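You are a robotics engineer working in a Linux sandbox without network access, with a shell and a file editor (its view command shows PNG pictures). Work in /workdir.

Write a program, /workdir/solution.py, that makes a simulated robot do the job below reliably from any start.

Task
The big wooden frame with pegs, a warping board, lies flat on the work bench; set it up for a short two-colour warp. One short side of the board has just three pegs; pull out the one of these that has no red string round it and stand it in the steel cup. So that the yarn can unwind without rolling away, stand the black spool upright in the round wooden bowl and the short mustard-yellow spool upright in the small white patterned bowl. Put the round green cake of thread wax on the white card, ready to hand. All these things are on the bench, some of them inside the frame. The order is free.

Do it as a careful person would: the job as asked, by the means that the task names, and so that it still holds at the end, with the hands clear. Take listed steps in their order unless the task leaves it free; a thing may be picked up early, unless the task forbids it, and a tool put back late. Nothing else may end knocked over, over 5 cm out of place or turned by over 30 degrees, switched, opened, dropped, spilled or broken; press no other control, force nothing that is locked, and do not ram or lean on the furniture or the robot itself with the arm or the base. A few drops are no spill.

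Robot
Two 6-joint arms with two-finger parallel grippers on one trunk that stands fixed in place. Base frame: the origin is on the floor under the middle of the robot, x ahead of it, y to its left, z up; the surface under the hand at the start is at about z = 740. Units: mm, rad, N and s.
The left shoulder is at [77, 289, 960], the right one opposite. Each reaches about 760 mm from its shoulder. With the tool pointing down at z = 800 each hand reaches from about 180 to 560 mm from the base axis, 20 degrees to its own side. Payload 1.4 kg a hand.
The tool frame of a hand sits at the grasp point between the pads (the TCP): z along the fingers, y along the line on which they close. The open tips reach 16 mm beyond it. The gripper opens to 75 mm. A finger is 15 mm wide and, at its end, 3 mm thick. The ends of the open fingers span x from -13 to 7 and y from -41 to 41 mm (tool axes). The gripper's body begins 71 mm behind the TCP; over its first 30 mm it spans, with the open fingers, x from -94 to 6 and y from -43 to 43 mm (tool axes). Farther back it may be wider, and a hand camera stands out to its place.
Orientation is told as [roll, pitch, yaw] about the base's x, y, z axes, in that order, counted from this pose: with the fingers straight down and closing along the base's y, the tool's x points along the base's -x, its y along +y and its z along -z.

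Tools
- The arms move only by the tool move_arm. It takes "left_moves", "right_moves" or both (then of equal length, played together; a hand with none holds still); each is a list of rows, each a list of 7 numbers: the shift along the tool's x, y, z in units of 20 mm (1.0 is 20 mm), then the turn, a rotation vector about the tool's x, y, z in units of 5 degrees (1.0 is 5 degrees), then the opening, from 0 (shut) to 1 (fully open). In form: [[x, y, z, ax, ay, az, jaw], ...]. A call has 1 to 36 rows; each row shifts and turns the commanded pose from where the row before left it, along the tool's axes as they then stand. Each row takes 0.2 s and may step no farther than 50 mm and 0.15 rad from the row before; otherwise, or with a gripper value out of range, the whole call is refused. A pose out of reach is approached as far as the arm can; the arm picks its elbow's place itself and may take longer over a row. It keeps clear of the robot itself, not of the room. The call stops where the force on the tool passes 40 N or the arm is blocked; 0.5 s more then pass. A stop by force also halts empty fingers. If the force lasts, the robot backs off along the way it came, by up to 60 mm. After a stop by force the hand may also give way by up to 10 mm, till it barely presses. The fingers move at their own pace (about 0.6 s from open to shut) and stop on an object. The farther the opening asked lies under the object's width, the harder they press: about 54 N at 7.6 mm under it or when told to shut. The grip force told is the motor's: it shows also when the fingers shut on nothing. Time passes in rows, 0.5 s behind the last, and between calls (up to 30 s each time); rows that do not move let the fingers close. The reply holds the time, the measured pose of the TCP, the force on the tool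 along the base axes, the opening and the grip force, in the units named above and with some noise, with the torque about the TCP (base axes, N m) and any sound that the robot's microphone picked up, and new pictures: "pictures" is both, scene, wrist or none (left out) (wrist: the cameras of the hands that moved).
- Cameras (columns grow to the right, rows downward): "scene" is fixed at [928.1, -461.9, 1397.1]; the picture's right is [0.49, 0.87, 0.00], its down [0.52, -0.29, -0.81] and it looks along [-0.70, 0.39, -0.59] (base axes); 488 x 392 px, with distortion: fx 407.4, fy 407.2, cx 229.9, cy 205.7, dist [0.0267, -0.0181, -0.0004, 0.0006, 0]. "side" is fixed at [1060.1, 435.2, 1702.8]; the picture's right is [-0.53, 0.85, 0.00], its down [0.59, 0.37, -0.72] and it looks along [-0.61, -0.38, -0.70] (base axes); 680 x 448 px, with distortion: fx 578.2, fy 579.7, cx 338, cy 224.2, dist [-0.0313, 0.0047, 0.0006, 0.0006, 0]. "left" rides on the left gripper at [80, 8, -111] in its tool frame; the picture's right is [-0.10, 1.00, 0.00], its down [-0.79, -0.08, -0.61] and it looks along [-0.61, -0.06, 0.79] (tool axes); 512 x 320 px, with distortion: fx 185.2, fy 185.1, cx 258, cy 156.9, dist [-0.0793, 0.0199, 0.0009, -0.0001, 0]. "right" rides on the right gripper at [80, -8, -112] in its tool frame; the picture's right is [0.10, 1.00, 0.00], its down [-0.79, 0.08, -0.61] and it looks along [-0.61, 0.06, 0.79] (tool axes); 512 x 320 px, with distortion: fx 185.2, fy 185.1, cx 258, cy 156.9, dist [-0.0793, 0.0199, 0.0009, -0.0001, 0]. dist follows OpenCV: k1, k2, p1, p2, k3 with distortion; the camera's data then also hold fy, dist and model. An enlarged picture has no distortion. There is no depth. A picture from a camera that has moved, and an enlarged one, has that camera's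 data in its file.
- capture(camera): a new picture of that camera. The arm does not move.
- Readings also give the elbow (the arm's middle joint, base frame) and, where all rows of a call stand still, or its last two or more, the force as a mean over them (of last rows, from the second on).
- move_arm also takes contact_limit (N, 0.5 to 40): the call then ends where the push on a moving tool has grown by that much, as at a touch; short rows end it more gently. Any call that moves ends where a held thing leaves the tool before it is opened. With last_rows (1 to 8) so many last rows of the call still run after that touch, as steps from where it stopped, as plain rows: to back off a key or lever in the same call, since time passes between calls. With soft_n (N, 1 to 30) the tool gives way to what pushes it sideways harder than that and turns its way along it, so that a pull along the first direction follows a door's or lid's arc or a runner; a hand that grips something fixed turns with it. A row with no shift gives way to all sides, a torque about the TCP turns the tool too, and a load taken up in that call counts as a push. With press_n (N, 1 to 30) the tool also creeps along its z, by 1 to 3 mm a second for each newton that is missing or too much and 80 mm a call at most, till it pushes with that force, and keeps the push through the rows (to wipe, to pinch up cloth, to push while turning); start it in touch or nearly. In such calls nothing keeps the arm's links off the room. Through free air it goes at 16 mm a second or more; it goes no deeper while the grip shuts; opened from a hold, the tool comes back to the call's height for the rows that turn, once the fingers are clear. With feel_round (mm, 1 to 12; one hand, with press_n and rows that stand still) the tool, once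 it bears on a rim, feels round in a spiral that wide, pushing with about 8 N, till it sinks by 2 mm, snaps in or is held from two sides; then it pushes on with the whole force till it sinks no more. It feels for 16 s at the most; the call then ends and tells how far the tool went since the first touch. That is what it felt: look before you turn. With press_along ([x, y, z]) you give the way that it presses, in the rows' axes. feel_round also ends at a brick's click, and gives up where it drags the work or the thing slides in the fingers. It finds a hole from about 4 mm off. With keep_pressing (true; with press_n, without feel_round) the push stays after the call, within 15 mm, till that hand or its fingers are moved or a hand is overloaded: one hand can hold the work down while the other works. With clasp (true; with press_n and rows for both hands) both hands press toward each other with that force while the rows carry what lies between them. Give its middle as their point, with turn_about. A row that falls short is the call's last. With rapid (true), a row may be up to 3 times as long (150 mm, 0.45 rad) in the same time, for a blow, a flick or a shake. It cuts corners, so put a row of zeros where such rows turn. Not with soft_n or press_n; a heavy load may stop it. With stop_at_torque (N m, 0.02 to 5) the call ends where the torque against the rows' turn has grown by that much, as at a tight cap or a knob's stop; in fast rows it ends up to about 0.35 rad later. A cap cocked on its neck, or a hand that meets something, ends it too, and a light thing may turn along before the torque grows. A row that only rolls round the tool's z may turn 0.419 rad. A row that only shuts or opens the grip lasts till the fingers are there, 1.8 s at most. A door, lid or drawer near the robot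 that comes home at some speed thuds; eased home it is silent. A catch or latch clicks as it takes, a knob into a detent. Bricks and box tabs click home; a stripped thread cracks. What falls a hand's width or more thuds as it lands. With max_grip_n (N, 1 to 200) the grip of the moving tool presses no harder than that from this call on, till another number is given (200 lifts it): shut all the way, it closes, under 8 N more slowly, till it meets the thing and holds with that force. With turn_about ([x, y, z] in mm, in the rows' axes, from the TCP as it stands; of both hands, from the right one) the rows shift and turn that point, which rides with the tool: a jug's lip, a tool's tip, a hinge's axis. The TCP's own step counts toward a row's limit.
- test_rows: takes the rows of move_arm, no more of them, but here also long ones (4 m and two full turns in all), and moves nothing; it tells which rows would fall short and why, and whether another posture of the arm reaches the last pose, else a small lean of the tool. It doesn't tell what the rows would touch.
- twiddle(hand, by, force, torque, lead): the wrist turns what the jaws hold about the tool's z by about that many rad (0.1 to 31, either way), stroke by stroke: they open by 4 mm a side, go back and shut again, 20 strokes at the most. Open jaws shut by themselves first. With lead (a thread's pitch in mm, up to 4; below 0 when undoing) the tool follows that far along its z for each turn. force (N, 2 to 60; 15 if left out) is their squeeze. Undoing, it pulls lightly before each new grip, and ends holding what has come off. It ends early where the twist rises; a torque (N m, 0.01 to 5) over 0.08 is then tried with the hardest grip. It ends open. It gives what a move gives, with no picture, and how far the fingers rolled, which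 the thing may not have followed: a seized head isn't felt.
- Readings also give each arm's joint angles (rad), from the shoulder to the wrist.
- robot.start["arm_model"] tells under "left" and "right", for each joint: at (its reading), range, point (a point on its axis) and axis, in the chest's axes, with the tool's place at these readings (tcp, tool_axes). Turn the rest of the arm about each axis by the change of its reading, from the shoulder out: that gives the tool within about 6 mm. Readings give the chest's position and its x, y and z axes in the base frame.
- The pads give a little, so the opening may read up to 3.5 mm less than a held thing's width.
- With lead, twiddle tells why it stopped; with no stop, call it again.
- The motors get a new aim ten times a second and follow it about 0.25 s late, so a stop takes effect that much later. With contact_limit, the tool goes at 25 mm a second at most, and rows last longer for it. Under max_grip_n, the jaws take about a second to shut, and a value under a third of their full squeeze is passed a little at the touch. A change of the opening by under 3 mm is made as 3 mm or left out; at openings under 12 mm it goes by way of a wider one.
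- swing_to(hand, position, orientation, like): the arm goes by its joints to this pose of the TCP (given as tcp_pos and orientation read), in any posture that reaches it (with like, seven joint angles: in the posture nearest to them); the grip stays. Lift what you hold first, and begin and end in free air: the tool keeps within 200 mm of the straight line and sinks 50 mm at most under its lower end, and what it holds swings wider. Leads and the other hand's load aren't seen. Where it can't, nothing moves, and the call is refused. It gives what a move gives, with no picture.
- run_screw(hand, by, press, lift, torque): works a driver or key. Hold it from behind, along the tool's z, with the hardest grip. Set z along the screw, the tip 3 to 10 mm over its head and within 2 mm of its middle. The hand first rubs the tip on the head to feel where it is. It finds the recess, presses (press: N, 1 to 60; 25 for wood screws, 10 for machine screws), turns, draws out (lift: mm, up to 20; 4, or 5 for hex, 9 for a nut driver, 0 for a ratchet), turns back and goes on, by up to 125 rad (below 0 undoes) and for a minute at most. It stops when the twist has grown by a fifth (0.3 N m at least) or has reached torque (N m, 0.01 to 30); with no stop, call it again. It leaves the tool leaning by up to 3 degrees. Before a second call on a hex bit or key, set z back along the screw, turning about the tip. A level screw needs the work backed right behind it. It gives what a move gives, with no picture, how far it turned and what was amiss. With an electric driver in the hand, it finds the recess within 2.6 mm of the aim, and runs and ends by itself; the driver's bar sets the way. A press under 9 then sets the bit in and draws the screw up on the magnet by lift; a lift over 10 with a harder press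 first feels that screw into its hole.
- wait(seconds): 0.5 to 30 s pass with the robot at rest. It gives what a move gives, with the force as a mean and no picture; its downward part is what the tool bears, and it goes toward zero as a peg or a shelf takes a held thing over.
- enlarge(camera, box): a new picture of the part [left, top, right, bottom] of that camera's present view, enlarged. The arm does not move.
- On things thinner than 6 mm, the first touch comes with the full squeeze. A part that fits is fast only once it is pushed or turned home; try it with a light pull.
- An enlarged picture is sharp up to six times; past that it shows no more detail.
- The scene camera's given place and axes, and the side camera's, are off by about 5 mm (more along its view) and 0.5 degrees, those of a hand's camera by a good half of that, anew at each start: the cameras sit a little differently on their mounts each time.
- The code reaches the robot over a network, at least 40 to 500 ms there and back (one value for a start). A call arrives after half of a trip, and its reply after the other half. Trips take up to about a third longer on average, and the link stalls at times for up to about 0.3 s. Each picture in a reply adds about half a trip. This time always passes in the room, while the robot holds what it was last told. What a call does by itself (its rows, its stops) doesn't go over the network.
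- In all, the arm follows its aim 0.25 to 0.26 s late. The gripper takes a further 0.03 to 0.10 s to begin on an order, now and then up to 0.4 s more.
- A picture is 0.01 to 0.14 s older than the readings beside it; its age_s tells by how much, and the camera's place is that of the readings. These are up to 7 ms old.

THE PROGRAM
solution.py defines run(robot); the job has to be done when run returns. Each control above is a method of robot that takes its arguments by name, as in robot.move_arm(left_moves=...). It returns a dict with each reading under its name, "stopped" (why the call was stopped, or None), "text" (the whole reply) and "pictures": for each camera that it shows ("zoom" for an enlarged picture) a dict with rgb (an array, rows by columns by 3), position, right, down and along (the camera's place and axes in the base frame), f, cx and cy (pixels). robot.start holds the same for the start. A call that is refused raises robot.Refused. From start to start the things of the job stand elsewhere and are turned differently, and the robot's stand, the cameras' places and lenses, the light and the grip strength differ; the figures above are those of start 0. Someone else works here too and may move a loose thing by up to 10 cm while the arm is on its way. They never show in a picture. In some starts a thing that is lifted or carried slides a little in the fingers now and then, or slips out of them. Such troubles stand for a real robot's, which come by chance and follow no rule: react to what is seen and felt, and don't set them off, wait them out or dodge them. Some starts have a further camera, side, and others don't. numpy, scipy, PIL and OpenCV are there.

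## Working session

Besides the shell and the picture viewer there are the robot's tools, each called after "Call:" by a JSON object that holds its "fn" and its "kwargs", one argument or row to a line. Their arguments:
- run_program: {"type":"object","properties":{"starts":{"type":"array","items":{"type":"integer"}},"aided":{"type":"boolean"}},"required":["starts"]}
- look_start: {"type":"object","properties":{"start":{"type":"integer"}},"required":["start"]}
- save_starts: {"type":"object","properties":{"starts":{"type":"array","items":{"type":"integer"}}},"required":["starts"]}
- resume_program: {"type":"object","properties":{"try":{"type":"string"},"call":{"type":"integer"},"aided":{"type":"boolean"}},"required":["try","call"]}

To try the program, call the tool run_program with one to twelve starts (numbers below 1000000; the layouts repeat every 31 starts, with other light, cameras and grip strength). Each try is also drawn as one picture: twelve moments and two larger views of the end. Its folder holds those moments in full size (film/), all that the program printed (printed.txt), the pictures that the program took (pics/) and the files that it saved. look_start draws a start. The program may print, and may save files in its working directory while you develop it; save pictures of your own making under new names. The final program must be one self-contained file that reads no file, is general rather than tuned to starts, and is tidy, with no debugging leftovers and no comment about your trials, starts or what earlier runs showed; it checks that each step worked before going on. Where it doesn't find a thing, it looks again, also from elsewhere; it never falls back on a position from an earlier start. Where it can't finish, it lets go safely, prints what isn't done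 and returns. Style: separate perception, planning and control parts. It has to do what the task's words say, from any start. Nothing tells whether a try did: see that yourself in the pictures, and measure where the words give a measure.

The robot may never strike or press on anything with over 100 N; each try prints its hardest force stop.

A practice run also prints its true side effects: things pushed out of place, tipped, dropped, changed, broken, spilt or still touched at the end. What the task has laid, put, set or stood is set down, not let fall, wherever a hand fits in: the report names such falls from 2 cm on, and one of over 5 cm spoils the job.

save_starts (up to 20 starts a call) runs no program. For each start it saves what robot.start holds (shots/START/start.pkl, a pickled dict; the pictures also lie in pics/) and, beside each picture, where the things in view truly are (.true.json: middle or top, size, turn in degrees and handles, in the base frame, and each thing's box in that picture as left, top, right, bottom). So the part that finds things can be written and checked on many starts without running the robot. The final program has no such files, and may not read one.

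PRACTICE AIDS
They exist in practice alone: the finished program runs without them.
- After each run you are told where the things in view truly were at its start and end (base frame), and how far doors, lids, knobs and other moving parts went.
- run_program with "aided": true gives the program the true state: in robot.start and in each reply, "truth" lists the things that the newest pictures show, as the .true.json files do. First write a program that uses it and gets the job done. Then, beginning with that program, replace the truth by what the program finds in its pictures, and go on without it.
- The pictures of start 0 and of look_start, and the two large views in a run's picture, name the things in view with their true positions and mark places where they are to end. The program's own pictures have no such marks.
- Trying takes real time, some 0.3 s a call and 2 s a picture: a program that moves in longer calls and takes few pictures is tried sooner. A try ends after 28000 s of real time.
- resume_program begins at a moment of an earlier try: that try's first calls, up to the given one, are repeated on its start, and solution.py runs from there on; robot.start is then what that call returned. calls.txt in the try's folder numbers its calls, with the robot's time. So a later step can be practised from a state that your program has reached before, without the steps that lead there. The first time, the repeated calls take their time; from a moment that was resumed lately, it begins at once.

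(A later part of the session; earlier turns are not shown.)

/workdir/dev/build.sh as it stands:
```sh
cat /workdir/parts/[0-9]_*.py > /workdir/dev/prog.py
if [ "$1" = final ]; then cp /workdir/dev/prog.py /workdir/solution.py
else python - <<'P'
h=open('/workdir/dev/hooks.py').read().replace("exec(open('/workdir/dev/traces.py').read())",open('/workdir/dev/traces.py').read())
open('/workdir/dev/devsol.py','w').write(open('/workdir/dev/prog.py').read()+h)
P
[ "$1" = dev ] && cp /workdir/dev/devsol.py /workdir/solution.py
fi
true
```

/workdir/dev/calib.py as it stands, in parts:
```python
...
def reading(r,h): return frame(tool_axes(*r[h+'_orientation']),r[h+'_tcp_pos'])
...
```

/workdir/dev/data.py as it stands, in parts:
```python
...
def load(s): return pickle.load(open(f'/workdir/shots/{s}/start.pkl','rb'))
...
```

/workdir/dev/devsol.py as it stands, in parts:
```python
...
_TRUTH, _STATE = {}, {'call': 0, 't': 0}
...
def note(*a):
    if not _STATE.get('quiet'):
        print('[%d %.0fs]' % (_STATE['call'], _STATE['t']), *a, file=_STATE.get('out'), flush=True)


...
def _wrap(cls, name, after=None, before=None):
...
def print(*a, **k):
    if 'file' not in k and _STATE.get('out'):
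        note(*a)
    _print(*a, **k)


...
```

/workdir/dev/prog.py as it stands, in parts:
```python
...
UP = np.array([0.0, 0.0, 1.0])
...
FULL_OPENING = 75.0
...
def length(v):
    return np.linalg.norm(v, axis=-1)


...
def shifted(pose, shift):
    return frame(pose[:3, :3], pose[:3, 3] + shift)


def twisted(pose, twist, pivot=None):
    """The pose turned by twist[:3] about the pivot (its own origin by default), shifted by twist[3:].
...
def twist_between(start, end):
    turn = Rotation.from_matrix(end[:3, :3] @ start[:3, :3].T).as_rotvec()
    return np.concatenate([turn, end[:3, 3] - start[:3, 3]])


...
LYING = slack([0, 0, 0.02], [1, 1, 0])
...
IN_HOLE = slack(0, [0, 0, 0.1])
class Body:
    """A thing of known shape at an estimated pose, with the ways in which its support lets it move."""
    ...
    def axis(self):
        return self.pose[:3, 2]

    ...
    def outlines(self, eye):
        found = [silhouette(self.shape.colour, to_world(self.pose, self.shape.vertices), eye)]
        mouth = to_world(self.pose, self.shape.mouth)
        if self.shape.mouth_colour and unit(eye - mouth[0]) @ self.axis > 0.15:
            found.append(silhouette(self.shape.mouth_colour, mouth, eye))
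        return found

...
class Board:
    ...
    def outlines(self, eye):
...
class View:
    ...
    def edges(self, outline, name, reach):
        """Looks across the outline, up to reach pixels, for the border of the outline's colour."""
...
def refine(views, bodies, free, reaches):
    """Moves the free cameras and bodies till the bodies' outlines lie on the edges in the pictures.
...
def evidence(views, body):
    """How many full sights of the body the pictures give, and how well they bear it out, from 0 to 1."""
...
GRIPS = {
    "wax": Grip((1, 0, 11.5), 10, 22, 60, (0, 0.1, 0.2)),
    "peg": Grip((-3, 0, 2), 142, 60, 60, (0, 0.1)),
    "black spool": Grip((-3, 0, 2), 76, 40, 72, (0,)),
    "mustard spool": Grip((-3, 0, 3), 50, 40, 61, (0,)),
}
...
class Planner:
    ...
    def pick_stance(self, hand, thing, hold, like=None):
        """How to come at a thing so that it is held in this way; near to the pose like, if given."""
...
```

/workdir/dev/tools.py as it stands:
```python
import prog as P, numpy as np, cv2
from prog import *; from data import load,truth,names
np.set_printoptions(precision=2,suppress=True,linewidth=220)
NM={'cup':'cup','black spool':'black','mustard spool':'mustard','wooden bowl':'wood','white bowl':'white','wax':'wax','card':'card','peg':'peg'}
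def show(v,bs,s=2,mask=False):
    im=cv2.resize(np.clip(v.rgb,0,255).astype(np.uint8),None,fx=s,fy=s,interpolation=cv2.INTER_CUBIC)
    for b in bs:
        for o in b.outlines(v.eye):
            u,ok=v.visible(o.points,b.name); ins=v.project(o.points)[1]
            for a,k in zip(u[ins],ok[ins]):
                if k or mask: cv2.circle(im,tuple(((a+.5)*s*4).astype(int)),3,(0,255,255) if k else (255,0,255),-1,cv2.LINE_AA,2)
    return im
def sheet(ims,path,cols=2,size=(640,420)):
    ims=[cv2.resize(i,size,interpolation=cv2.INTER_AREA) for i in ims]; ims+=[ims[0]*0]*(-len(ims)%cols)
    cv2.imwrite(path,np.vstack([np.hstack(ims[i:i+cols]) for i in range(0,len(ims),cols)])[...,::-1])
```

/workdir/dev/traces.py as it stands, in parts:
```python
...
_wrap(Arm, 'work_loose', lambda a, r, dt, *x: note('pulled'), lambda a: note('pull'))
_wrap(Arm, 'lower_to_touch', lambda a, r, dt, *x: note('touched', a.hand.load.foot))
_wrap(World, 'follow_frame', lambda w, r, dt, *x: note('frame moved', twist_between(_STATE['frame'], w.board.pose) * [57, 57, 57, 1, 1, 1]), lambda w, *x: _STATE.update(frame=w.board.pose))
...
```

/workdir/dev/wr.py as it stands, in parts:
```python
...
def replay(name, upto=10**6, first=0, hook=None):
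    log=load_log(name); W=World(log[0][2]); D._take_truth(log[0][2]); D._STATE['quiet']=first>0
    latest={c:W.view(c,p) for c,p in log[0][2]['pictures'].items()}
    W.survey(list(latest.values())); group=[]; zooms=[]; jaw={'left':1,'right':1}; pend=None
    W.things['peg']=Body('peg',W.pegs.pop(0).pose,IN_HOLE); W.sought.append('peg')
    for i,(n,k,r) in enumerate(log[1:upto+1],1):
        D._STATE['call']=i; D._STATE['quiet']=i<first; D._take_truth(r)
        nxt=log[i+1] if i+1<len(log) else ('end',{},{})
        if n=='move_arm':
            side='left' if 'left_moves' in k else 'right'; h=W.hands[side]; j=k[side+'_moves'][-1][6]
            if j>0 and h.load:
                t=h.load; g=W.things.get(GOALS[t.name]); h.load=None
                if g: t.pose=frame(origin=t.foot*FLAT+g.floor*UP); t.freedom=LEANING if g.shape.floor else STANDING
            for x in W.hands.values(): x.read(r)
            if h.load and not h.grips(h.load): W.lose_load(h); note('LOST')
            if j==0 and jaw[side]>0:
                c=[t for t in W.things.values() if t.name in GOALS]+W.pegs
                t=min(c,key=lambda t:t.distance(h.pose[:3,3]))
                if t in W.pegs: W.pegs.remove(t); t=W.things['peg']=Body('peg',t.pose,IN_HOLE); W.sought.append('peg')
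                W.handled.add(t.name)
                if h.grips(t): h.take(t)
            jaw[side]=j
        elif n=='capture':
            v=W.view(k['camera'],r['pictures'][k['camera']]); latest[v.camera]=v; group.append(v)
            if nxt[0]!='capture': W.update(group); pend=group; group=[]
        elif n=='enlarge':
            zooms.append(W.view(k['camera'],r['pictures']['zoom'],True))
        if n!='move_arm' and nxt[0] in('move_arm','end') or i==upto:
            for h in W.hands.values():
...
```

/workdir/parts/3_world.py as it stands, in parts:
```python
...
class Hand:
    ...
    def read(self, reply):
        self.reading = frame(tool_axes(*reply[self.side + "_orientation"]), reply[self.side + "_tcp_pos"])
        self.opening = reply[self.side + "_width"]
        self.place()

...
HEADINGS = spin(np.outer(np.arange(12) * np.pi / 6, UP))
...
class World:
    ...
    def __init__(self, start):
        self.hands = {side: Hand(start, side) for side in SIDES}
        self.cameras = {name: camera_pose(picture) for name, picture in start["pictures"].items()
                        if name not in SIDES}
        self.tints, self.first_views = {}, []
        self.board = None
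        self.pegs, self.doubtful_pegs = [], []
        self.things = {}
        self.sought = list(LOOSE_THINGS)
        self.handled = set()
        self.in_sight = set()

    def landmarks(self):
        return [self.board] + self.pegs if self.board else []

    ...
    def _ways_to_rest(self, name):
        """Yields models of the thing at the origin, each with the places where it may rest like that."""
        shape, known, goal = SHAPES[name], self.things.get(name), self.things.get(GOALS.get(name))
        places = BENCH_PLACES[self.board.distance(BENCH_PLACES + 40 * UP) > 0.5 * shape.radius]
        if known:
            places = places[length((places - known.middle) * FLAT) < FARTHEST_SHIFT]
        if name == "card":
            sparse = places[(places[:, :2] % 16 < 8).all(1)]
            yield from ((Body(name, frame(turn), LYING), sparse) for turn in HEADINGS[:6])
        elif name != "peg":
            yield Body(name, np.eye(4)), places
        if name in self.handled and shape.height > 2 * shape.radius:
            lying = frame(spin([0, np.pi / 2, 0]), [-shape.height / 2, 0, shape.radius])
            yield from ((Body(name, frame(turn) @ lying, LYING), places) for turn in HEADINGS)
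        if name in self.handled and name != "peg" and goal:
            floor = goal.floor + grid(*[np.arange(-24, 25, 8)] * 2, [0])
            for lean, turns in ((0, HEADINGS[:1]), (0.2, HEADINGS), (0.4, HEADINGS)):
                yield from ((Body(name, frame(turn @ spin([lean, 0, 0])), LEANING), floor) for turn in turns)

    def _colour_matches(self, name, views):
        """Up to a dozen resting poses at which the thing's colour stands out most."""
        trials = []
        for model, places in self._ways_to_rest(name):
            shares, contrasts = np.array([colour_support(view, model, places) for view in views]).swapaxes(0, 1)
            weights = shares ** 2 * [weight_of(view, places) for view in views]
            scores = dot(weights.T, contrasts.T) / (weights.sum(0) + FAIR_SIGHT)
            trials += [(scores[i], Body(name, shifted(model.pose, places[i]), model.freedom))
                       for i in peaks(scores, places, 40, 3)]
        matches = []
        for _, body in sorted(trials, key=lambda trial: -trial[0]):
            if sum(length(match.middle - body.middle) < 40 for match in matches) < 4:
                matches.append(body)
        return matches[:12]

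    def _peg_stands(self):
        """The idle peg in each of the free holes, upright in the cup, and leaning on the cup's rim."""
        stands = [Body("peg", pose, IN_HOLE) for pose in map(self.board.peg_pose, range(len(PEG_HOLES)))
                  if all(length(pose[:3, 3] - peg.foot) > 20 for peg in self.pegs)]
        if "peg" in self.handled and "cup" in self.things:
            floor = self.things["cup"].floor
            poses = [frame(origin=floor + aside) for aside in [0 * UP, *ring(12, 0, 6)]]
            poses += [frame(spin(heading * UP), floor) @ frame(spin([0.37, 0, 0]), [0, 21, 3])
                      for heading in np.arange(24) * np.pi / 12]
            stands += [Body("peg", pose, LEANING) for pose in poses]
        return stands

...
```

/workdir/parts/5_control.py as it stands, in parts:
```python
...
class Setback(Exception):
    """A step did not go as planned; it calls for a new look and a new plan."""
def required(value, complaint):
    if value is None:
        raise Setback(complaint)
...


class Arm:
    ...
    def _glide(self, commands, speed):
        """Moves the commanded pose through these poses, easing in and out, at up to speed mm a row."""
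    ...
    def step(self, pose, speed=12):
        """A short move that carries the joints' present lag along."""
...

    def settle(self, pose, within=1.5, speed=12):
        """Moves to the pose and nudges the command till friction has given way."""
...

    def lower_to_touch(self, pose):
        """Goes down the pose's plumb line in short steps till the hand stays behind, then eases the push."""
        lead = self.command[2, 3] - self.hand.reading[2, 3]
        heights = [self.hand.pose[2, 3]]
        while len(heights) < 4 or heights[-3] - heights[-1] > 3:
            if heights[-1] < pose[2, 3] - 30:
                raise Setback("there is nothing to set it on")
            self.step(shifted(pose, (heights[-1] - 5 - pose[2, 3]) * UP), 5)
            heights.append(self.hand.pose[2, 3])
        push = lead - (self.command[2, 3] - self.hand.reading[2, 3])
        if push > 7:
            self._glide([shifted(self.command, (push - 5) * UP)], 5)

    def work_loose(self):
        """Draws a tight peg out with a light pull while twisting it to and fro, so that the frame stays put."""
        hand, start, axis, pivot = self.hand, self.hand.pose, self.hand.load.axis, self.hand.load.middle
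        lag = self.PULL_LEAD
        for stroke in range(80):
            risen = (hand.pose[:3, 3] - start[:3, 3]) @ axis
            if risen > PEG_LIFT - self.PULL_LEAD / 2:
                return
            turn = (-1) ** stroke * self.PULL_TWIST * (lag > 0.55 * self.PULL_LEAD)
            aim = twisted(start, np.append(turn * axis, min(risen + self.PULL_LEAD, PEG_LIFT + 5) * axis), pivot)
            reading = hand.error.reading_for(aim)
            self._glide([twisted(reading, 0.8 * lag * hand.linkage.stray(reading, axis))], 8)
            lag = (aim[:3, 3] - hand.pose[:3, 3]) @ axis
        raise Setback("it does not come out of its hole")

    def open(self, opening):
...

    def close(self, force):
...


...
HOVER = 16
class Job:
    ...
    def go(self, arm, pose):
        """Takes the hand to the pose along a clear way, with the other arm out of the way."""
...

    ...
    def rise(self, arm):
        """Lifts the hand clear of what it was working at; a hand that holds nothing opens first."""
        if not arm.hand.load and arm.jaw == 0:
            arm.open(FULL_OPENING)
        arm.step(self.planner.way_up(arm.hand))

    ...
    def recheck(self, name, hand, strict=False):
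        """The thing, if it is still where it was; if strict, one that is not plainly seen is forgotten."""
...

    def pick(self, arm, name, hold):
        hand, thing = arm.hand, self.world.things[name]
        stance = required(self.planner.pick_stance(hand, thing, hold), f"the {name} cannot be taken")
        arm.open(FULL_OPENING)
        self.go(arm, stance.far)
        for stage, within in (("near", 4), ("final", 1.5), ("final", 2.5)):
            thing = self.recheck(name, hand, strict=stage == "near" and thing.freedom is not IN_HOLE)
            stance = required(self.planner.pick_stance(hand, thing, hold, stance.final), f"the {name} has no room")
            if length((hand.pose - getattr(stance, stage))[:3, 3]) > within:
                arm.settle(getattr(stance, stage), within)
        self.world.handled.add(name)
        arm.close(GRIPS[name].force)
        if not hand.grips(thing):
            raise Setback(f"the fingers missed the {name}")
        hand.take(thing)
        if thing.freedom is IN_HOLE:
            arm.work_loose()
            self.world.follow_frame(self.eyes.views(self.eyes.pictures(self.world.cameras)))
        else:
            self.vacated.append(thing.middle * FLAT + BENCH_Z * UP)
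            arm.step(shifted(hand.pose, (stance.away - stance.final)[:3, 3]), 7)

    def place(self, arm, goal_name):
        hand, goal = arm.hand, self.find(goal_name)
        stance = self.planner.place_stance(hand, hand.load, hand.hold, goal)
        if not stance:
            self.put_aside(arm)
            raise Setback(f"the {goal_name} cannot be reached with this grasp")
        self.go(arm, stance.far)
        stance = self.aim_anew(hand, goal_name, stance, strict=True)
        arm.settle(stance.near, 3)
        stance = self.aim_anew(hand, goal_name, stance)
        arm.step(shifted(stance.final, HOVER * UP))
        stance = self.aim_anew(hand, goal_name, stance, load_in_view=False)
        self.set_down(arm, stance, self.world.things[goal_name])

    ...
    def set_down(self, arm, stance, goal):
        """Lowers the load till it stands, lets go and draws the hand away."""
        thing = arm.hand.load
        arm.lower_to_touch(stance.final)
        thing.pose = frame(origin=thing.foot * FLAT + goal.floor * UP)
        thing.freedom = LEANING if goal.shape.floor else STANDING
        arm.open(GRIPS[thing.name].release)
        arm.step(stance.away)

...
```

View /workdir/viz/a.png

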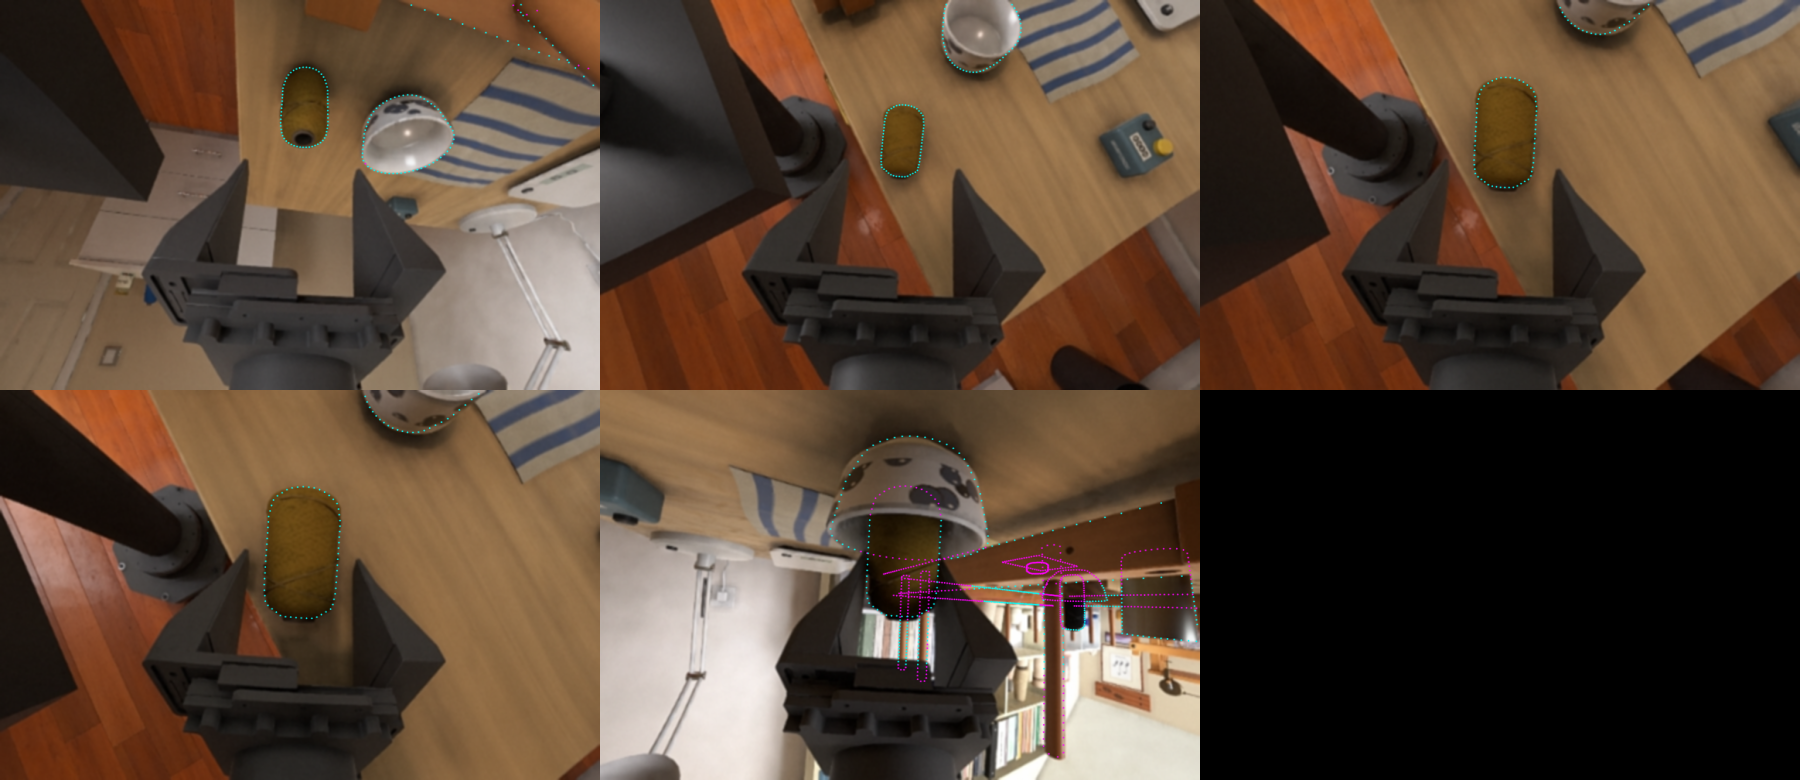

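```bash
cd /workdir; python - <<'E'
def sub(path, old, new, n=1):
    s=open(path).read()
    assert s.count(old)==n,(path,old,s.count(old))
    open(path,'w').write(s.replace(old,new))
p='parts/3_world.py'
sub(p,"        self.handled = set()\n","")
sub(p,"if name in self.handled and shape.height","if self.in_progress and shape.height")
sub(p,'if name in self.handled and name != "peg" and goal:','if self.in_progress and name != "peg" and goal:')
sub(p,'if "peg" in self.handled and "cup" in self.things:','if "cup" in self.things:')
sub(p,"        self.in_sight = set()\n\n    def landmarks","        self.in_sight = set()\n        self.in_progress = False\n\n    def landmarks")
sub('parts/5_control.py',"        self.world.handled.add(name)\n","")
sub('parts/5_control.py',"        arm.open(FULL_OPENING)\n        self.go(arm, stance.far)","        self.world.in_progress = True\n        arm.open(FULL_OPENING)\n        self.go(arm, stance.far)")
sub('dev/wr.py',"                W.handled.add(t.name)\n","")
sub('dev/wr.py',"W.sought.append('peg')\n    for i","W.sought.append('peg'); W.in_progress=True\n    for i")
E
sh dev/build.sh; cd dev; cat > t_flip.py <<'E'
from wr import *
name=sys.argv[3]
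def hook(W,i,V,Z):
    b=W.things.get(name)
    if V and b and i>=int(sys.argv[2]) and not any(h.load for h in W.hands.values()) and b.axis[2]<0.5:
        out=[]
        for flip in (0,1):
            c=Body(name,twisted(b.pose,np.append(flip*np.pi*UP,[0,0,0]),b.middle),LYING)
            refine(V,[c],{c:3*c.freedom},(4,3,2))
            res=np.concatenate([ (lambda e: np.abs(e.offsets)/length(e.gradients))(v.edges(o,name,3)) for v in V for o in c.outlines(v.eye)])
            out.append((evidence(V,c)[1],np.mean(np.minimum(res,2))))
        print(i,[v.camera for v in V],b.axis*10,np.array(out).ravel()*100,b.middle-D._TRUTH[name]['centre'])
replay(sys.argv[1],135,9999,hook)
E
export OMP_NUM_THREADS=1; python t_flip.py 014_start17 80 "mustard spool"
```

```text
88 ['right', 'scene', 'side'] [-2.87 -9.58  0.  ] [ 98.79  76.44  90.41 107.96] [ 1.65 -8.23  0.4 ]
94 ['left', 'right', 'scene', 'side'] [-3.24 -9.46  0.  ] [97.39 66.43 93.47 86.27] [ 2.16 -8.38  0.4 ]
99 ['right', 'scene', 'side'] [-3.05 -9.52  0.  ] [ 97.11  91.18  91.31 108.86] [ 2.19 -7.88  0.4 ]
104 ['right', 'scene', 'side'] [-3.05 -9.52  0.  ] [ 95.41  81.34  90.4  100.91] [ 2.82 -8.13  0.4 ]
109 ['right', 'scene', 'side'] [-3.05 -9.52  0.  ] [91.26 77.61 88.86 92.99] [ 2.63 -8.12  0.4 ]
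118 ['left', 'right', 'scene', 'side'] [-5.37 -8.44  0.  ] [97.06 88.84 90.68 99.31] [ 2.83 -8.7   0.4 ]
122 ['right'] [-5.49 -8.36  0.  ] [93.75 81.2  96.88 88.62] [ 2.67 -8.61  0.4 ]
125 ['right'] [-5.45 -8.38  0.  ] [96.09 76.92 89.06 91.17] [ 2.64 -8.84  0.4 ]
130 ['right'] [-5.46 -8.38  0.  ] [96.88 61.34 84.04 99.76] [ 2.6  -9.02  0.4 ]
```

```bash
cd /workdir; cat > dev/ed.py <<'E'
def sub(path, old, new, n=1):
    s=open('/workdir/'+path).read()
    assert s.count(old)==n,(path,old,s.count(old))
    open('/workdir/'+path,'w').write(s.replace(old,new))
def cut(path, first, upto, new):
    s=open('/workdir/'+path).read()
    a=s.index(first); b=s.index(upto,a)
    open('/workdir/'+path,'w').write(s[:a]+new+s[b:])
E
cd dev; python - <<'E'
from ed import *
p='parts/3_world.py'
sub(p,"lying, LYING), places) for turn in HEADINGS)","lying, LYING), places) for turn in HEADINGS[:6])")
sub(p,'"""Up to a dozen resting poses at which the thing\'s colour stands out most."""','"""The resting poses at which the thing\'s colour stands out most; lying ones either way round."""')
sub(p,"        return matches[:12]\n","""        return matches[:12] + [Body(name, twisted(match.pose, np.append(np.pi * UP, 0 * UP), match.middle), LYING)
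                               for match in matches[:12] if match.axis[2] < 0.5]
""")
p='parts/5_control.py'
cut(p,'    def lower_to_touch','    def work_loose','''    def lower(self, pose):
        """Goes down the pose's plumb line in short steps, to the pose or to a touch; tells whether it touched."""
        lead = self.command[2, 3] - self.hand.reading[2, 3]
        gaps = [(self.hand.pose - pose)[2, 3]]
        while gaps[-1] > 1.5 and (len(gaps) < 4 or gaps[-3] - gaps[-1] > 3):
            self.step(shifted(pose, max(gaps[-1] - 5, 0) * UP), 5)
            gaps.append((self.hand.pose - pose)[2, 3])
        push = lead - (self.command[2, 3] - self.hand.reading[2, 3])
        if push > 7 and gaps[-1] > 1.5:
            self._glide([shifted(self.command, (push - 5) * UP)], 5)
        return gaps[-1] > 1.5

''')
cut(p,'    def pick(self','        arm.close(GRIPS','''    def pick(self, arm, name, hold):
        hand = arm.hand
        stance = required(self.planner.pick_stance(hand, self.world.things[name], hold), f"the {name} cannot be taken")
        self.world.in_progress = True
        arm.open(FULL_OPENING)
        self.go(arm, stance.far)
        stance = self.aim_at_thing(hand, name, hold, stance, strict=True)
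        arm.settle(stance.near, 4)
        stance = self.aim_at_thing(hand, name, hold, stance)
        arm.step(shifted(stance.final, HOVER * UP))
        stance = self.aim_at_thing(hand, name, hold, stance)
        arm.lower(stance.final)
        thing = self.recheck(name, hand)
''')
sub(p,'''    def place(self, arm, goal_name):''','''    def aim_at_thing(self, hand, name, hold, stance, strict=False):
        """The stance for taking the thing, mended by a new look at it."""
        thing = self.recheck(name, hand, strict and self.world.things[name].freedom is not IN_HOLE)
        return required(self.planner.pick_stance(hand, thing, hold, stance.final), f"the {name} has no room")

    def place(self, arm, goal_name):''')
sub(p,'aim_anew','aim_at_goal',4)
sub(p,'''        arm.lower_to_touch(stance.final)
''','''        if not arm.lower(shifted(stance.final, -30 * UP)):
            raise Setback(f"there is nothing to set the {thing.name} on")
''')
sub('dev/traces.py',"""_wrap(Arm, 'lower_to_touch', lambda a, r, dt, *x: note('touched', a.hand.load.foot))""","""_wrap(Arm, 'lower', lambda a, r, dt, pose: note('lowered', 'touch' if r else '', a.hand.load.foot if a.hand.load else '', 'off', twist_between(pose, a.hand.pose)[3:], np.degrees(twist_between(pose, a.hand.pose)[:3]), 'lag', twist_between(a.command, a.hand.reading)[3:]))""")
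E
sh build.sh dev; grep -h touched ../runs/014*/trace.txt | awk '{print $NF}' | tr '\n' ' '
```

```text
741.8] 747.1] 744.3] 743.7] 741.8] 747.8] 744.5] 743.8] 740.9] 745.9] 743.3] 744.2] 741.8] 745.6] 739.8] ] 743.2] 750.1] 743.6] 744.2] 743.1] ] 744.1] 744.5] 742.6] 746.5] 743.5] 744.1] ] 745.4] 744.5] 744.2] 
```

Call:
{"fn": "run_program", "kwargs": {
  "starts": [12,17,18,19,20,21,22,23],
  "aided": true
}}

```text
start 12: the program ran to its end; ended at 284 s after 190 calls; force stops 0; side effects: none; picture: runs/015_start12/film.png
truly, at the start (base frame, mm): idle peg middle [430.0, -94.0, 863.0], turned -90.0 degrees; steel cup top [410.0, 150.0, 744.0], turned -90.0 degrees; yarn spool middle [420.0, 310.0, 797.0], turned -90.0 degrees; wooden bowl top [550.0, 240.0, 747.0], turned -90.0 degrees; yarn spool middle [326.0, -310.0, 779.0], turned 9.0 degrees; patterned bowl top [443.0, -302.0, 744.0], turned -46.0 degrees; wax cake middle [470.0, 50.0, 748.0], turned -90.0 degrees; warp card middle [560.0, 120.0, 740.0], turned -86.0 degrees; steel cup middle [410.0, 150.0, 798.0], turned -90.0 degrees; patterned bowl middle [443.0, -302.0, 768.0], turned -46.0 degrees; wooden bowl middle [550.0, 240.0, 770.0], turned -90.0 degrees; end counter middle [600.0, -470.0, 757.0], turned -90.0 degrees; zero key middle [612.0, -451.0, 775.0], slid to -0.0 (shut 0.0, open 4.0); count key middle [612.0, -485.0, 775.0], slid to -0.0 (shut 0.0, open 4.0); warping board middle [565.0, 345.0, 776.0], turned -90.0 degrees; old warp slip middle [565.0, -25.0, 740.0], its own corners [[533.0, 41.0, 740.0], [522.0, -85.0, 740.0], [597.0, -92.0, 740.0], [608.0, 35.0, 740.0]], 100% lying open
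truly, at the end (base frame, mm): idle peg middle [412.0, 150.0, 832.0], turned -67.0 degrees; steel cup top [410.0, 150.0, 744.0], turned -90.0 degrees; yarn spool middle [551.0, 237.0, 803.0], turned -99.0 degrees; wooden bowl top [550.0, 240.0, 747.0], turned -90.0 degrees; yarn spool middle [441.0, -301.0, 782.0], turned -65.0 degrees; patterned bowl top [443.0, -302.0, 744.0], turned -46.0 degrees; wax cake middle [562.0, 123.0, 749.0], turned 51.0 degrees; warp card middle [557.0, 122.0, 740.0], turned -86.0 degrees; patterned bowl middle [443.0, -302.0, 768.0], turned -46.0 degrees; steel cup middle [410.0, 150.0, 798.0], turned -90.0 degrees; start ring middle [528.0, 487.0, 743.0], turned -90.0 degrees; warping board middle [565.0, 345.0, 776.0], turned -90.0 degrees; wooden bowl middle [550.0, 240.0, 770.0], turned -90.0 degrees; zero key middle [612.0, -451.0, 775.0], slid to -0.0 (shut 0.0, open 4.0); end counter middle [600.0, -470.0, 757.0], turned -90.0 degrees; count key middle [612.0, -485.0, 775.0], slid to -0.0 (shut 0.0, open 4.0)
truly, parts that move: zero key slides from 0 (shut) to 4 (open) mm: -0 at the start, -0 to -0 on the way, -0 at the end; count key slides from 0 (shut) to 4 (open) mm: -0 at the start, -0 to -0 on the way, -0 at the end; tool drawer slides from 0 (shut) to 300 (open) mm: 0 at the start, 0 to 0 on the way, 0 at the end
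Setback: the wax is not where it was.
undone [] cpu 46 calls 190 wax [5. 1.] t0 bla [ 1. -3.] t0 mus [-2.  1.] t0 peg [2. 0.] t0

start 17: the program ran to its end; ended at 211 s after 164 calls; force stops 0; side effects: none; picture: runs/015_start17/film.png
truly, at the start (base frame, mm): idle peg middle [430.0, -194.0, 863.0], turned -90.0 degrees; steel cup top [410.0, 50.0, 744.0], turned -90.0 degrees; yarn spool middle [420.0, 210.0, 797.0], turned -90.0 degrees; wooden bowl top [550.0, 140.0, 747.0], turned -90.0 degrees; yarn spool middle [328.0, -330.0, 779.0], turned 145.0 degrees; patterned bowl top [451.0, -341.0, 744.0], turned -22.0 degrees; wax cake middle [470.0, -50.0, 748.0], turned -90.0 degrees; warp card middle [560.0, 20.0, 740.0], turned -86.0 degrees; steel cup middle [410.0, 50.0, 798.0], turned -90.0 degrees; wooden bowl middle [550.0, 140.0, 770.0], turned -90.0 degrees; patterned bowl middle [451.0, -341.0, 768.0], turned -22.0 degrees; warping board middle [565.0, 245.0, 776.0], turned -90.0 degrees; spare peg middle [615.0, 243.0, 753.0], turned -90.0 degrees; spare peg middle [615.0, 273.0, 753.0], turned -90.0 degrees; peg tray middle [615.0, 275.0, 754.0], turned -90.0 degrees; start ring middle [528.0, 387.0, 743.0], turned -90.0 degrees
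truly, at the end (base frame, mm): idle peg middle [411.0, 51.0, 832.0], turned -60.0 degrees; steel cup top [410.0, 50.0, 744.0], turned -90.0 degrees; yarn spool middle [552.0, 136.0, 803.0], turned -98.0 degrees; wooden bowl top [550.0, 140.0, 747.0], turned -90.0 degrees; yarn spool middle [451.0, -341.0, 782.0], turned -139.0 degrees; patterned bowl top [451.0, -341.0, 744.0], turned -22.0 degrees; wax cake middle [562.0, 20.0, 749.0], turned -113.0 degrees; warp card middle [560.0, 21.0, 740.0], turned -86.0 degrees; patterned bowl middle [451.0, -341.0, 768.0], turned -22.0 degrees; idle peg middle [362.0, 693.0, 840.0], turned -90.0 degrees; idle peg middle [431.0, 693.0, 841.0], turned -90.0 degrees; start ring middle [528.0, 387.0, 743.0], turned -90.0 degrees; warping board middle [564.0, 245.0, 776.0], turned -90.0 degrees; tool drawer middle [436.0, -268.0, 626.0], slid to 0.0 (shut 0.0, open 300.0); steel cup middle [410.0, 50.0, 798.0], turned -90.0 degrees; spare peg middle [615.0, 303.0, 753.0], turned -90.0 degrees
truly, parts that move: tool drawer slides from 0 (shut) to 300 (open) mm: 0 at the start, 0 to 0 on the way, 0 at the end; zero key slides from 0 (shut) to 4 (open) mm: -0 at the start, -0 to -0 on the way, -0 at the end; count key slides from 0 (shut) to 4 (open) mm: -0 at the start, -0 to -0 on the way, -0 at the end
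undone [] cpu 36 calls 164 wax [ 2. -1.] t0 bla [ 2. -4.] t0 mus [0. 0.] t0 peg [1. 1.] t0

start 18: the program ran to its end; ended at 259 s after 176 calls; force stops 0; side effects: none; picture: runs/015_start18/film.png
truly, at the start (base frame, mm): idle peg middle [430.0, -144.0, 863.0], turned -90.0 degrees; steel cup top [410.0, 100.0, 744.0], turned -90.0 degrees; yarn spool middle [420.0, 260.0, 797.0], turned -90.0 degrees; wooden bowl top [550.0, 190.0, 747.0], turned -90.0 degrees; yarn spool middle [272.0, -280.0, 779.0], turned 87.0 degrees; patterned bowl top [387.0, -320.0, 744.0], turned 80.0 degrees; wax cake middle [470.0, 0.0, 748.0], turned -90.0 degrees; warp card middle [560.0, 70.0, 740.0], turned -86.0 degrees; steel cup middle [410.0, 100.0, 798.0], turned -90.0 degrees; patterned bowl middle [387.0, -320.0, 768.0], turned 80.0 degrees; wooden bowl middle [550.0, 190.0, 770.0], turned -90.0 degrees; warping board middle [565.0, 295.0, 776.0], turned -90.0 degrees; old warp slip middle [565.0, -75.0, 740.0], its own corners [[533.0, -9.0, 740.0], [522.0, -135.0, 740.0], [597.0, -142.0, 740.0], [608.0, -15.0, 740.0]], 100% lying open; zero key middle [612.0, -501.0, 775.0], slid to -0.0 (shut 0.0, open 4.0); end counter middle [600.0, -520.0, 757.0], turned -90.0 degrees; count key middle [612.0, -535.0, 775.0], slid to -0.0 (shut 0.0, open 4.0)
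truly, at the end (base frame, mm): idle peg middle [414.0, 98.0, 832.0], turned -66.0 degrees; steel cup top [410.0, 100.0, 744.0], turned -90.0 degrees; yarn spool middle [553.0, 186.0, 803.0], turned -98.0 degrees; wooden bowl top [550.0, 190.0, 747.0], turned -90.0 degrees; yarn spool middle [387.0, -320.0, 782.0], turned 79.0 degrees; patterned bowl top [387.0, -320.0, 744.0], turned 80.0 degrees; wax cake middle [562.0, 67.0, 749.0], turned -112.0 degrees; warp card middle [560.0, 70.0, 740.0], turned -86.0 degrees; patterned bowl middle [387.0, -320.0, 768.0], turned 80.0 degrees; start ring middle [528.0, 437.0, 743.0], turned -90.0 degrees; idle peg middle [362.0, 743.0, 840.0], turned -90.0 degrees; warping board middle [564.0, 295.0, 776.0], turned -90.0 degrees; steel cup middle [410.0, 100.0, 798.0], turned -90.0 degrees; idle peg middle [431.0, 743.0, 841.0], turned -90.0 degrees; wooden bowl middle [550.0, 190.0, 770.0], turned -90.0 degrees; zero key middle [612.0, -501.0, 775.0], slid to -0.0 (shut 0.0, open 4.0)
truly, parts that move: zero key slides from 0 (shut) to 4 (open) mm: -0 at the start, -0 to -0 on the way, -0 at the end; count key slides from 0 (shut) to 4 (open) mm: -0 at the start, -0 to -0 on the way, -0 at the end; tool drawer slides from 0 (shut) to 300 (open) mm: 0 at the start, 0 to 0 on the way, 0 at the end
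undone [] cpu 38 calls 176 wax [ 2. -3.] t0 bla [ 3. -4.] t0 mus [0. 0.] t0 peg [ 4. -2.] t0

start 19: the program ran to its end; ended at 254 s after 172 calls; force stops 0; side effects: none; picture: runs/015_start19/film.png
truly, at the start (base frame, mm): idle peg middle [380.0, -94.0, 863.0], turned -90.0 degrees; steel cup top [360.0, 150.0, 744.0], turned -90.0 degrees; yarn spool middle [370.0, 310.0, 797.0], turned -90.0 degrees; wooden bowl top [500.0, 240.0, 747.0], turned -90.0 degrees; yarn spool middle [298.0, -292.0, 779.0], turned 25.0 degrees; patterned bowl top [400.0, -200.0, 744.0], turned -90.0 degrees; wax cake middle [420.0, 50.0, 748.0], turned -90.0 degrees; warp card middle [510.0, 120.0, 740.0], turned -86.0 degrees; steel cup middle [360.0, 150.0, 798.0], turned -90.0 degrees; wooden bowl middle [500.0, 240.0, 770.0], turned -90.0 degrees; patterned bowl middle [400.0, -200.0, 768.0], turned -90.0 degrees; zero key middle [562.0, -451.0, 775.0], slid to -0.0 (shut 0.0, open 4.0); end counter middle [550.0, -470.0, 757.0], turned -90.0 degrees; count key middle [562.0, -485.0, 775.0], slid to -0.0 (shut 0.0, open 4.0); warping board middle [515.0, 345.0, 776.0], turned -90.0 degrees; old warp slip middle [515.0, -25.0, 740.0], its own corners [[483.0, 42.0, 740.0], [472.0, -85.0, 740.0], [547.0, -92.0, 740.0], [558.0, 35.0, 740.0]], 100% lying open
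truly, at the end (base frame, mm): idle peg middle [361.0, 150.0, 832.0], turned -66.0 degrees; steel cup top [360.0, 150.0, 744.0], turned -90.0 degrees; yarn spool middle [503.0, 238.0, 803.0], turned -98.0 degrees; wooden bowl top [500.0, 240.0, 747.0], turned -90.0 degrees; yarn spool middle [401.0, -198.0, 782.0], turned 40.0 degrees; patterned bowl top [400.0, -200.0, 744.0], turned -90.0 degrees; wax cake middle [512.0, 118.0, 749.0], turned -120.0 degrees; warp card middle [510.0, 120.0, 740.0], turned -86.0 degrees; steel cup middle [360.0, 150.0, 798.0], turned -90.0 degrees; patterned bowl middle [400.0, -200.0, 768.0], turned -90.0 degrees; warping board middle [515.0, 345.0, 776.0], turned -90.0 degrees; start ring middle [478.0, 487.0, 743.0], turned -90.0 degrees; wooden bowl middle [500.0, 240.0, 770.0], turned -90.0 degrees; zero key middle [562.0, -451.0, 775.0], slid to -0.0 (shut 0.0, open 4.0); end counter middle [550.0, -470.0, 757.0], turned -90.0 degrees; count key middle [562.0, -485.0, 775.0], slid to -0.0 (shut 0.0, open 4.0)
truly, parts that move: zero key slides from 0 (shut) to 4 (open) mm: -0 at the start, -0 to -0 on the way, -0 at the end; count key slides from 0 (shut) to 4 (open) mm: -0 at the start, -0 to -0 on the way, -0 at the end; tool drawer slides from 0 (shut) to 300 (open) mm: 0 at the start, 0 to 0 on the way, 0 at the end
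undone [] cpu 38 calls 172 wax [ 2. -2.] t0 bla [ 3. -2.] t0 mus [1. 2.] t0 peg [1. 0.] t0

start 20: the program ran to its end; ended at 252 s after 236 calls; force stops 0; side effects: yarn spool tipped; picture: runs/015_start20/film.png
truly, at the start (base frame, mm): idle peg middle [430.0, -194.0, 863.0], turned -90.0 degrees; steel cup top [410.0, 50.0, 744.0], turned -90.0 degrees; yarn spool middle [420.0, 210.0, 797.0], turned -90.0 degrees; wooden bowl top [550.0, 140.0, 747.0], turned -90.0 degrees; yarn spool middle [279.0, -317.0, 779.0], turned 161.0 degrees; patterned bowl top [403.0, -410.0, 744.0], turned -107.0 degrees; wax cake middle [470.0, -50.0, 748.0], turned -90.0 degrees; warp card middle [560.0, 20.0, 740.0], turned -86.0 degrees; steel cup middle [410.0, 50.0, 798.0], turned -90.0 degrees; wooden bowl middle [550.0, 140.0, 770.0], turned -90.0 degrees; patterned bowl middle [403.0, -410.0, 768.0], turned -107.0 degrees; warping board middle [565.0, 245.0, 776.0], turned -90.0 degrees; spare peg middle [615.0, 243.0, 753.0], turned -90.0 degrees; spare peg middle [615.0, 273.0, 753.0], turned -90.0 degrees; peg tray middle [615.0, 275.0, 754.0], turned -90.0 degrees; old warp slip middle [565.0, -125.0, 740.0], its own corners [[533.0, -59.0, 740.0], [522.0, -185.0, 740.0], [597.0, -192.0, 740.0], [608.0, -65.0, 740.0]], 100% lying open
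truly, at the end (base frame, mm): idle peg middle [410.0, 52.0, 832.0], turned -59.0 degrees; steel cup top [410.0, 50.0, 744.0], turned -90.0 degrees; yarn spool middle [552.0, 139.0, 803.0], turned -90.0 degrees; wooden bowl top [550.0, 140.0, 747.0], turned -90.0 degrees; yarn spool middle [395.0, -308.0, 764.0], turned -70.0 degrees; patterned bowl top [403.0, -410.0, 744.0], turned -107.0 degrees; wax cake middle [561.0, 17.0, 749.0], turned -112.0 degrees; warp card middle [558.0, 19.0, 740.0], turned -86.0 degrees; patterned bowl middle [403.0, -410.0, 768.0], turned -107.0 degrees; idle peg middle [362.0, 693.0, 840.0], turned -90.0 degrees; start ring middle [528.0, 387.0, 743.0], turned -90.0 degrees; idle peg middle [431.0, 693.0, 841.0], turned -90.0 degrees; shuttle drawer middle [436.0, 407.0, 626.0], slid to 0.0 (shut 0.0, open 300.0); warping board middle [564.0, 245.0, 776.0], turned -90.0 degrees; tool drawer middle [436.0, -268.0, 626.0], slid to 0.0 (shut 0.0, open 300.0); steel cup middle [410.0, 50.0, 798.0], turned -90.0 degrees
truly, parts that move: tool drawer slides from 0 (shut) to 300 (open) mm: 0 at the start, 0 to 0 on the way, 0 at the end; zero key slides from 0 (shut) to 4 (open) mm: -0 at the start, -0 to -0 on the way, -0 at the end; shuttle drawer slides from 0 (shut) to 300 (open) mm: 0 at the start, 0 to 0 on the way, 0 at the end
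Setback: the mustard spool is not where it was.
Setback: the mustard spool cannot be taken.
Setback: the mustard spool cannot be taken.
Setback: the mustard spool cannot be taken.
Setback: the mustard spool cannot be taken.
Setback: the mustard spool cannot be taken.
Setback: the mustard spool cannot be taken.
Setback: the mustard spool cannot be taken.
Setback: the mustard spool cannot be taken.
Setback: the mustard spool cannot be taken.
Setback: the mustard spool cannot be taken.
Setback: the mustard spool cannot be taken.
Setback: the mustard spool cannot be taken.
Setback: the mustard spool cannot be taken.
Setback: the mustard spool cannot be taken.
Not done: the mustard spool is not at the white bowl.
undone ['mustard spool'] cpu 56 calls 236 wax [ 3. -2.] t0 bla [ 2. -1.] t0 mus [ -8. 102.] t90 peg [0. 2.] t0

start 21: the program ran to its end; ended at 261 s after 170 calls; force stops 0; side effects: none; picture: runs/015_start21/film.png
truly, at the start (base frame, mm): idle peg middle [430.0, -144.0, 863.0], turned -90.0 degrees; steel cup top [410.0, 100.0, 744.0], turned -90.0 degrees; yarn spool middle [420.0, 260.0, 797.0], turned -90.0 degrees; wooden bowl top [550.0, 190.0, 747.0], turned -90.0 degrees; yarn spool middle [279.0, -238.0, 779.0], turned 162.0 degrees; patterned bowl top [410.0, -314.0, 744.0], turned -39.0 degrees; wax cake middle [470.0, 0.0, 748.0], turned -90.0 degrees; warp card middle [560.0, 70.0, 740.0], turned -86.0 degrees; steel cup middle [410.0, 100.0, 798.0], turned -90.0 degrees; patterned bowl middle [410.0, -314.0, 768.0], turned -39.0 degrees; wooden bowl middle [550.0, 190.0, 770.0], turned -90.0 degrees; warping board middle [565.0, 295.0, 776.0], turned -90.0 degrees; old warp slip middle [565.0, -75.0, 740.0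], its own corners [[533.0, -9.0, 740.0], [522.0, -135.0, 740.0], [597.0, -142.0, 740.0], [608.0, -15.0, 740.0]], 100% lying open; zero key middle [612.0, -501.0, 775.0], slid to -0.0 (shut 0.0, open 4.0); end counter middle [600.0, -520.0, 757.0], turned -90.0 degrees; count key middle [612.0, -535.0, 775.0], slid to -0.0 (shut 0.0, open 4.0)
truly, at the end (base frame, mm): idle peg middle [412.0, 103.0, 832.0], turned -60.0 degrees; steel cup top [410.0, 100.0, 744.0], turned -90.0 degrees; yarn spool middle [552.0, 187.0, 803.0], turned -98.0 degrees; wooden bowl top [550.0, 190.0, 747.0], turned -90.0 degrees; yarn spool middle [408.0, -313.0, 782.0], turned 147.0 degrees; patterned bowl top [410.0, -314.0, 744.0], turned -39.0 degrees; wax cake middle [561.0, 68.0, 749.0], turned -111.0 degrees; warp card middle [560.0, 70.0, 740.0], turned -86.0 degrees; patterned bowl middle [410.0, -314.0, 768.0], turned -39.0 degrees; start ring middle [528.0, 437.0, 743.0], turned -90.0 degrees; steel cup middle [410.0, 100.0, 798.0], turned -90.0 degrees; warping board middle [564.0, 295.0, 776.0], turned -90.0 degrees; idle peg middle [362.0, 743.0, 840.0], turned -90.0 degrees; idle peg middle [431.0, 743.0, 841.0], turned -90.0 degrees; wooden bowl middle [550.0, 190.0, 770.0], turned -90.0 degrees; zero key middle [612.0, -501.0, 775.0], slid to -0.0 (shut 0.0, open 4.0)
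truly, parts that move: zero key slides from 0 (shut) to 4 (open) mm: -0 at the start, -0 to -0 on the way, -0 at the end; count key slides from 0 (shut) to 4 (open) mm: -0 at the start, -0 to -0 on the way, -0 at the end; tool drawer slides from 0 (shut) to 300 (open) mm: 0 at the start, 0 to 0 on the way, 0 at the end
undone [] cpu 38 calls 170 wax [ 1. -2.] t0 bla [ 2. -3.] t0 mus [-2.  1.] t0 peg [2. 3.] t0

start 22: the program ran to its end; ended at 217 s after 175 calls; force stops 0; side effects: none; picture: runs/015_start22/film.png
truly, at the start (base frame, mm): idle peg middle [480.0, -144.0, 863.0], turned -90.0 degrees; steel cup top [460.0, 100.0, 744.0], turned -90.0 degrees; yarn spool middle [470.0, 260.0, 797.0], turned -90.0 degrees; wooden bowl top [600.0, 190.0, 747.0], turned -90.0 degrees; yarn spool middle [357.0, -355.0, 779.0], turned -41.0 degrees; patterned bowl top [471.0, -267.0, 744.0], turned 94.0 degrees; wax cake middle [520.0, 0.0, 748.0], turned -90.0 degrees; warp card middle [610.0, 70.0, 740.0], turned -86.0 degrees; steel cup middle [460.0, 100.0, 798.0], turned -90.0 degrees; patterned bowl middle [471.0, -267.0, 768.0], turned 94.0 degrees; wooden bowl middle [600.0, 190.0, 770.0], turned -90.0 degrees
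truly, at the end (base frame, mm): idle peg middle [465.0, 106.0, 832.0], turned -67.0 degrees; steel cup top [460.0, 100.0, 744.0], turned -90.0 degrees; yarn spool middle [599.0, 188.0, 803.0], turned -97.0 degrees; wooden bowl top [598.0, 193.0, 747.0], turned -93.0 degrees; yarn spool middle [470.0, -267.0, 782.0], turned -26.0 degrees; patterned bowl top [471.0, -267.0, 744.0], turned 94.0 degrees; wax cake middle [613.0, 67.0, 749.0], turned -110.0 degrees; warp card middle [610.0, 70.0, 740.0], turned -86.0 degrees; patterned bowl middle [471.0, -267.0, 768.0], turned 94.0 degrees; idle peg middle [412.0, 743.0, 840.0], turned -90.0 degrees; start ring middle [578.0, 437.0, 743.0], turned -90.0 degrees; steel cup middle [460.0, 100.0, 798.0], turned -90.0 degrees; shuttle drawer middle [487.0, 457.0, 626.0], slid to 0.0 (shut 0.0, open 300.0); warping board middle [614.0, 295.0, 776.0], turned -90.0 degrees; idle peg middle [481.0, 743.0, 841.0], turned -90.0 degrees
truly, parts that move: tool drawer slides from 0 (shut) to 300 (open) mm: 0 at the start, 0 to 0 on the way, 0 at the end; shuttle drawer slides from 0 (shut) to 300 (open) mm: 0 at the start, 0 to 0 on the way, 0 at the end; zero key slides from 0 (shut) to 4 (open) mm: -0 at the start, -0 to -0 on the way, -0 at the end; count key slides from 0 (shut) to 4 (open) mm: -0 at the start, -0 to -0 on the way, -0 at the end
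undone [] cpu 38 calls 175 wax [ 3. -3.] t0 bla [ 1. -5.] t0 mus [-1.  0.] t0 peg [5. 6.] t0

start 23: the program ran to its end; ended at 216 s after 162 calls; force stops 0; side effects: none; picture: runs/015_start23/film.png
truly, at the start (base frame, mm): idle peg middle [380.0, -194.0, 863.0], turned -90.0 degrees; steel cup top [360.0, 50.0, 744.0], turned -90.0 degrees; yarn spool middle [370.0, 210.0, 797.0], turned -90.0 degrees; wooden bowl top [500.0, 140.0, 747.0], turned -90.0 degrees; yarn spool middle [230.0, -347.0, 779.0], turned 41.0 degrees; patterned bowl top [397.0, -425.0, 744.0], turned 171.0 degrees; wax cake middle [420.0, -50.0, 748.0], turned -90.0 degrees; warp card middle [510.0, 20.0, 740.0], turned -86.0 degrees; steel cup middle [360.0, 50.0, 798.0], turned -90.0 degrees; wooden bowl middle [500.0, 140.0, 770.0], turned -90.0 degrees; end peg middle [587.0, -195.0, 866.0], turned -90.0 degrees; patterned bowl middle [397.0, -425.0, 768.0], turned 171.0 degrees; warping board middle [515.0, 245.0, 776.0], turned -90.0 degrees; old warp slip middle [515.0, -125.0, 740.0], its own corners [[483.0, -59.0, 740.0], [472.0, -185.0, 740.0], [547.0, -192.0, 740.0], [558.0, -65.0, 740.0]], 100% lying open; pencil middle [550.0, -215.0, 744.0], turned -2.0 degrees; spare peg middle [565.0, 243.0, 753.0], turned -90.0 degrees
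truly, at the end (base frame, mm): idle peg middle [363.0, 50.0, 832.0], turned -60.0 degrees; steel cup top [360.0, 50.0, 744.0], turned -90.0 degrees; yarn spool middle [499.0, 137.0, 803.0], turned -97.0 degrees; wooden bowl top [500.0, 140.0, 747.0], turned -90.0 degrees; yarn spool middle [397.0, -426.0, 782.0], turned 64.0 degrees; patterned bowl top [397.0, -425.0, 744.0], turned 171.0 degrees; wax cake middle [515.0, 15.0, 749.0], turned -37.0 degrees; warp card middle [511.0, 19.0, 740.0], turned -86.0 degrees; patterned bowl middle [397.0, -425.0, 768.0], turned 171.0 degrees; idle peg middle [312.0, 693.0, 840.0], turned -90.0 degrees; start ring middle [478.0, 387.0, 743.0], turned -90.0 degrees; idle peg middle [381.0, 693.0, 841.0], turned -90.0 degrees; warping board middle [515.0, 245.0, 776.0], turned -90.0 degrees; spare peg middle [565.0, 303.0, 753.0], turned -90.0 degrees; warp yarn middle [581.0, 391.0, 749.0]; tool drawer middle [386.0, -268.0, 626.0], slid to 0.0 (shut 0.0, open 300.0)
truly, parts that move: tool drawer slides from 0 (shut) to 300 (open) mm: 0 at the start, 0 to 0 on the way, 0 at the end; zero key slides from 0 (shut) to 4 (open) mm: -0 at the start, -0 to -0 on the way, -0 at the end; shuttle drawer slides from 0 (shut) to 300 (open) mm: 0 at the start, 0 to 0 on the way, 0 at the end; count key slides from 0 (shut) to 4 (open) mm: -0 at the start, -0 to -0 on the way, -0 at the end
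undone [] cpu 36 calls 162 wax [ 4. -4.] t0 bla [-1. -3.] t0 mus [ 0. -1.] t0 peg [3. 0.] t0
```

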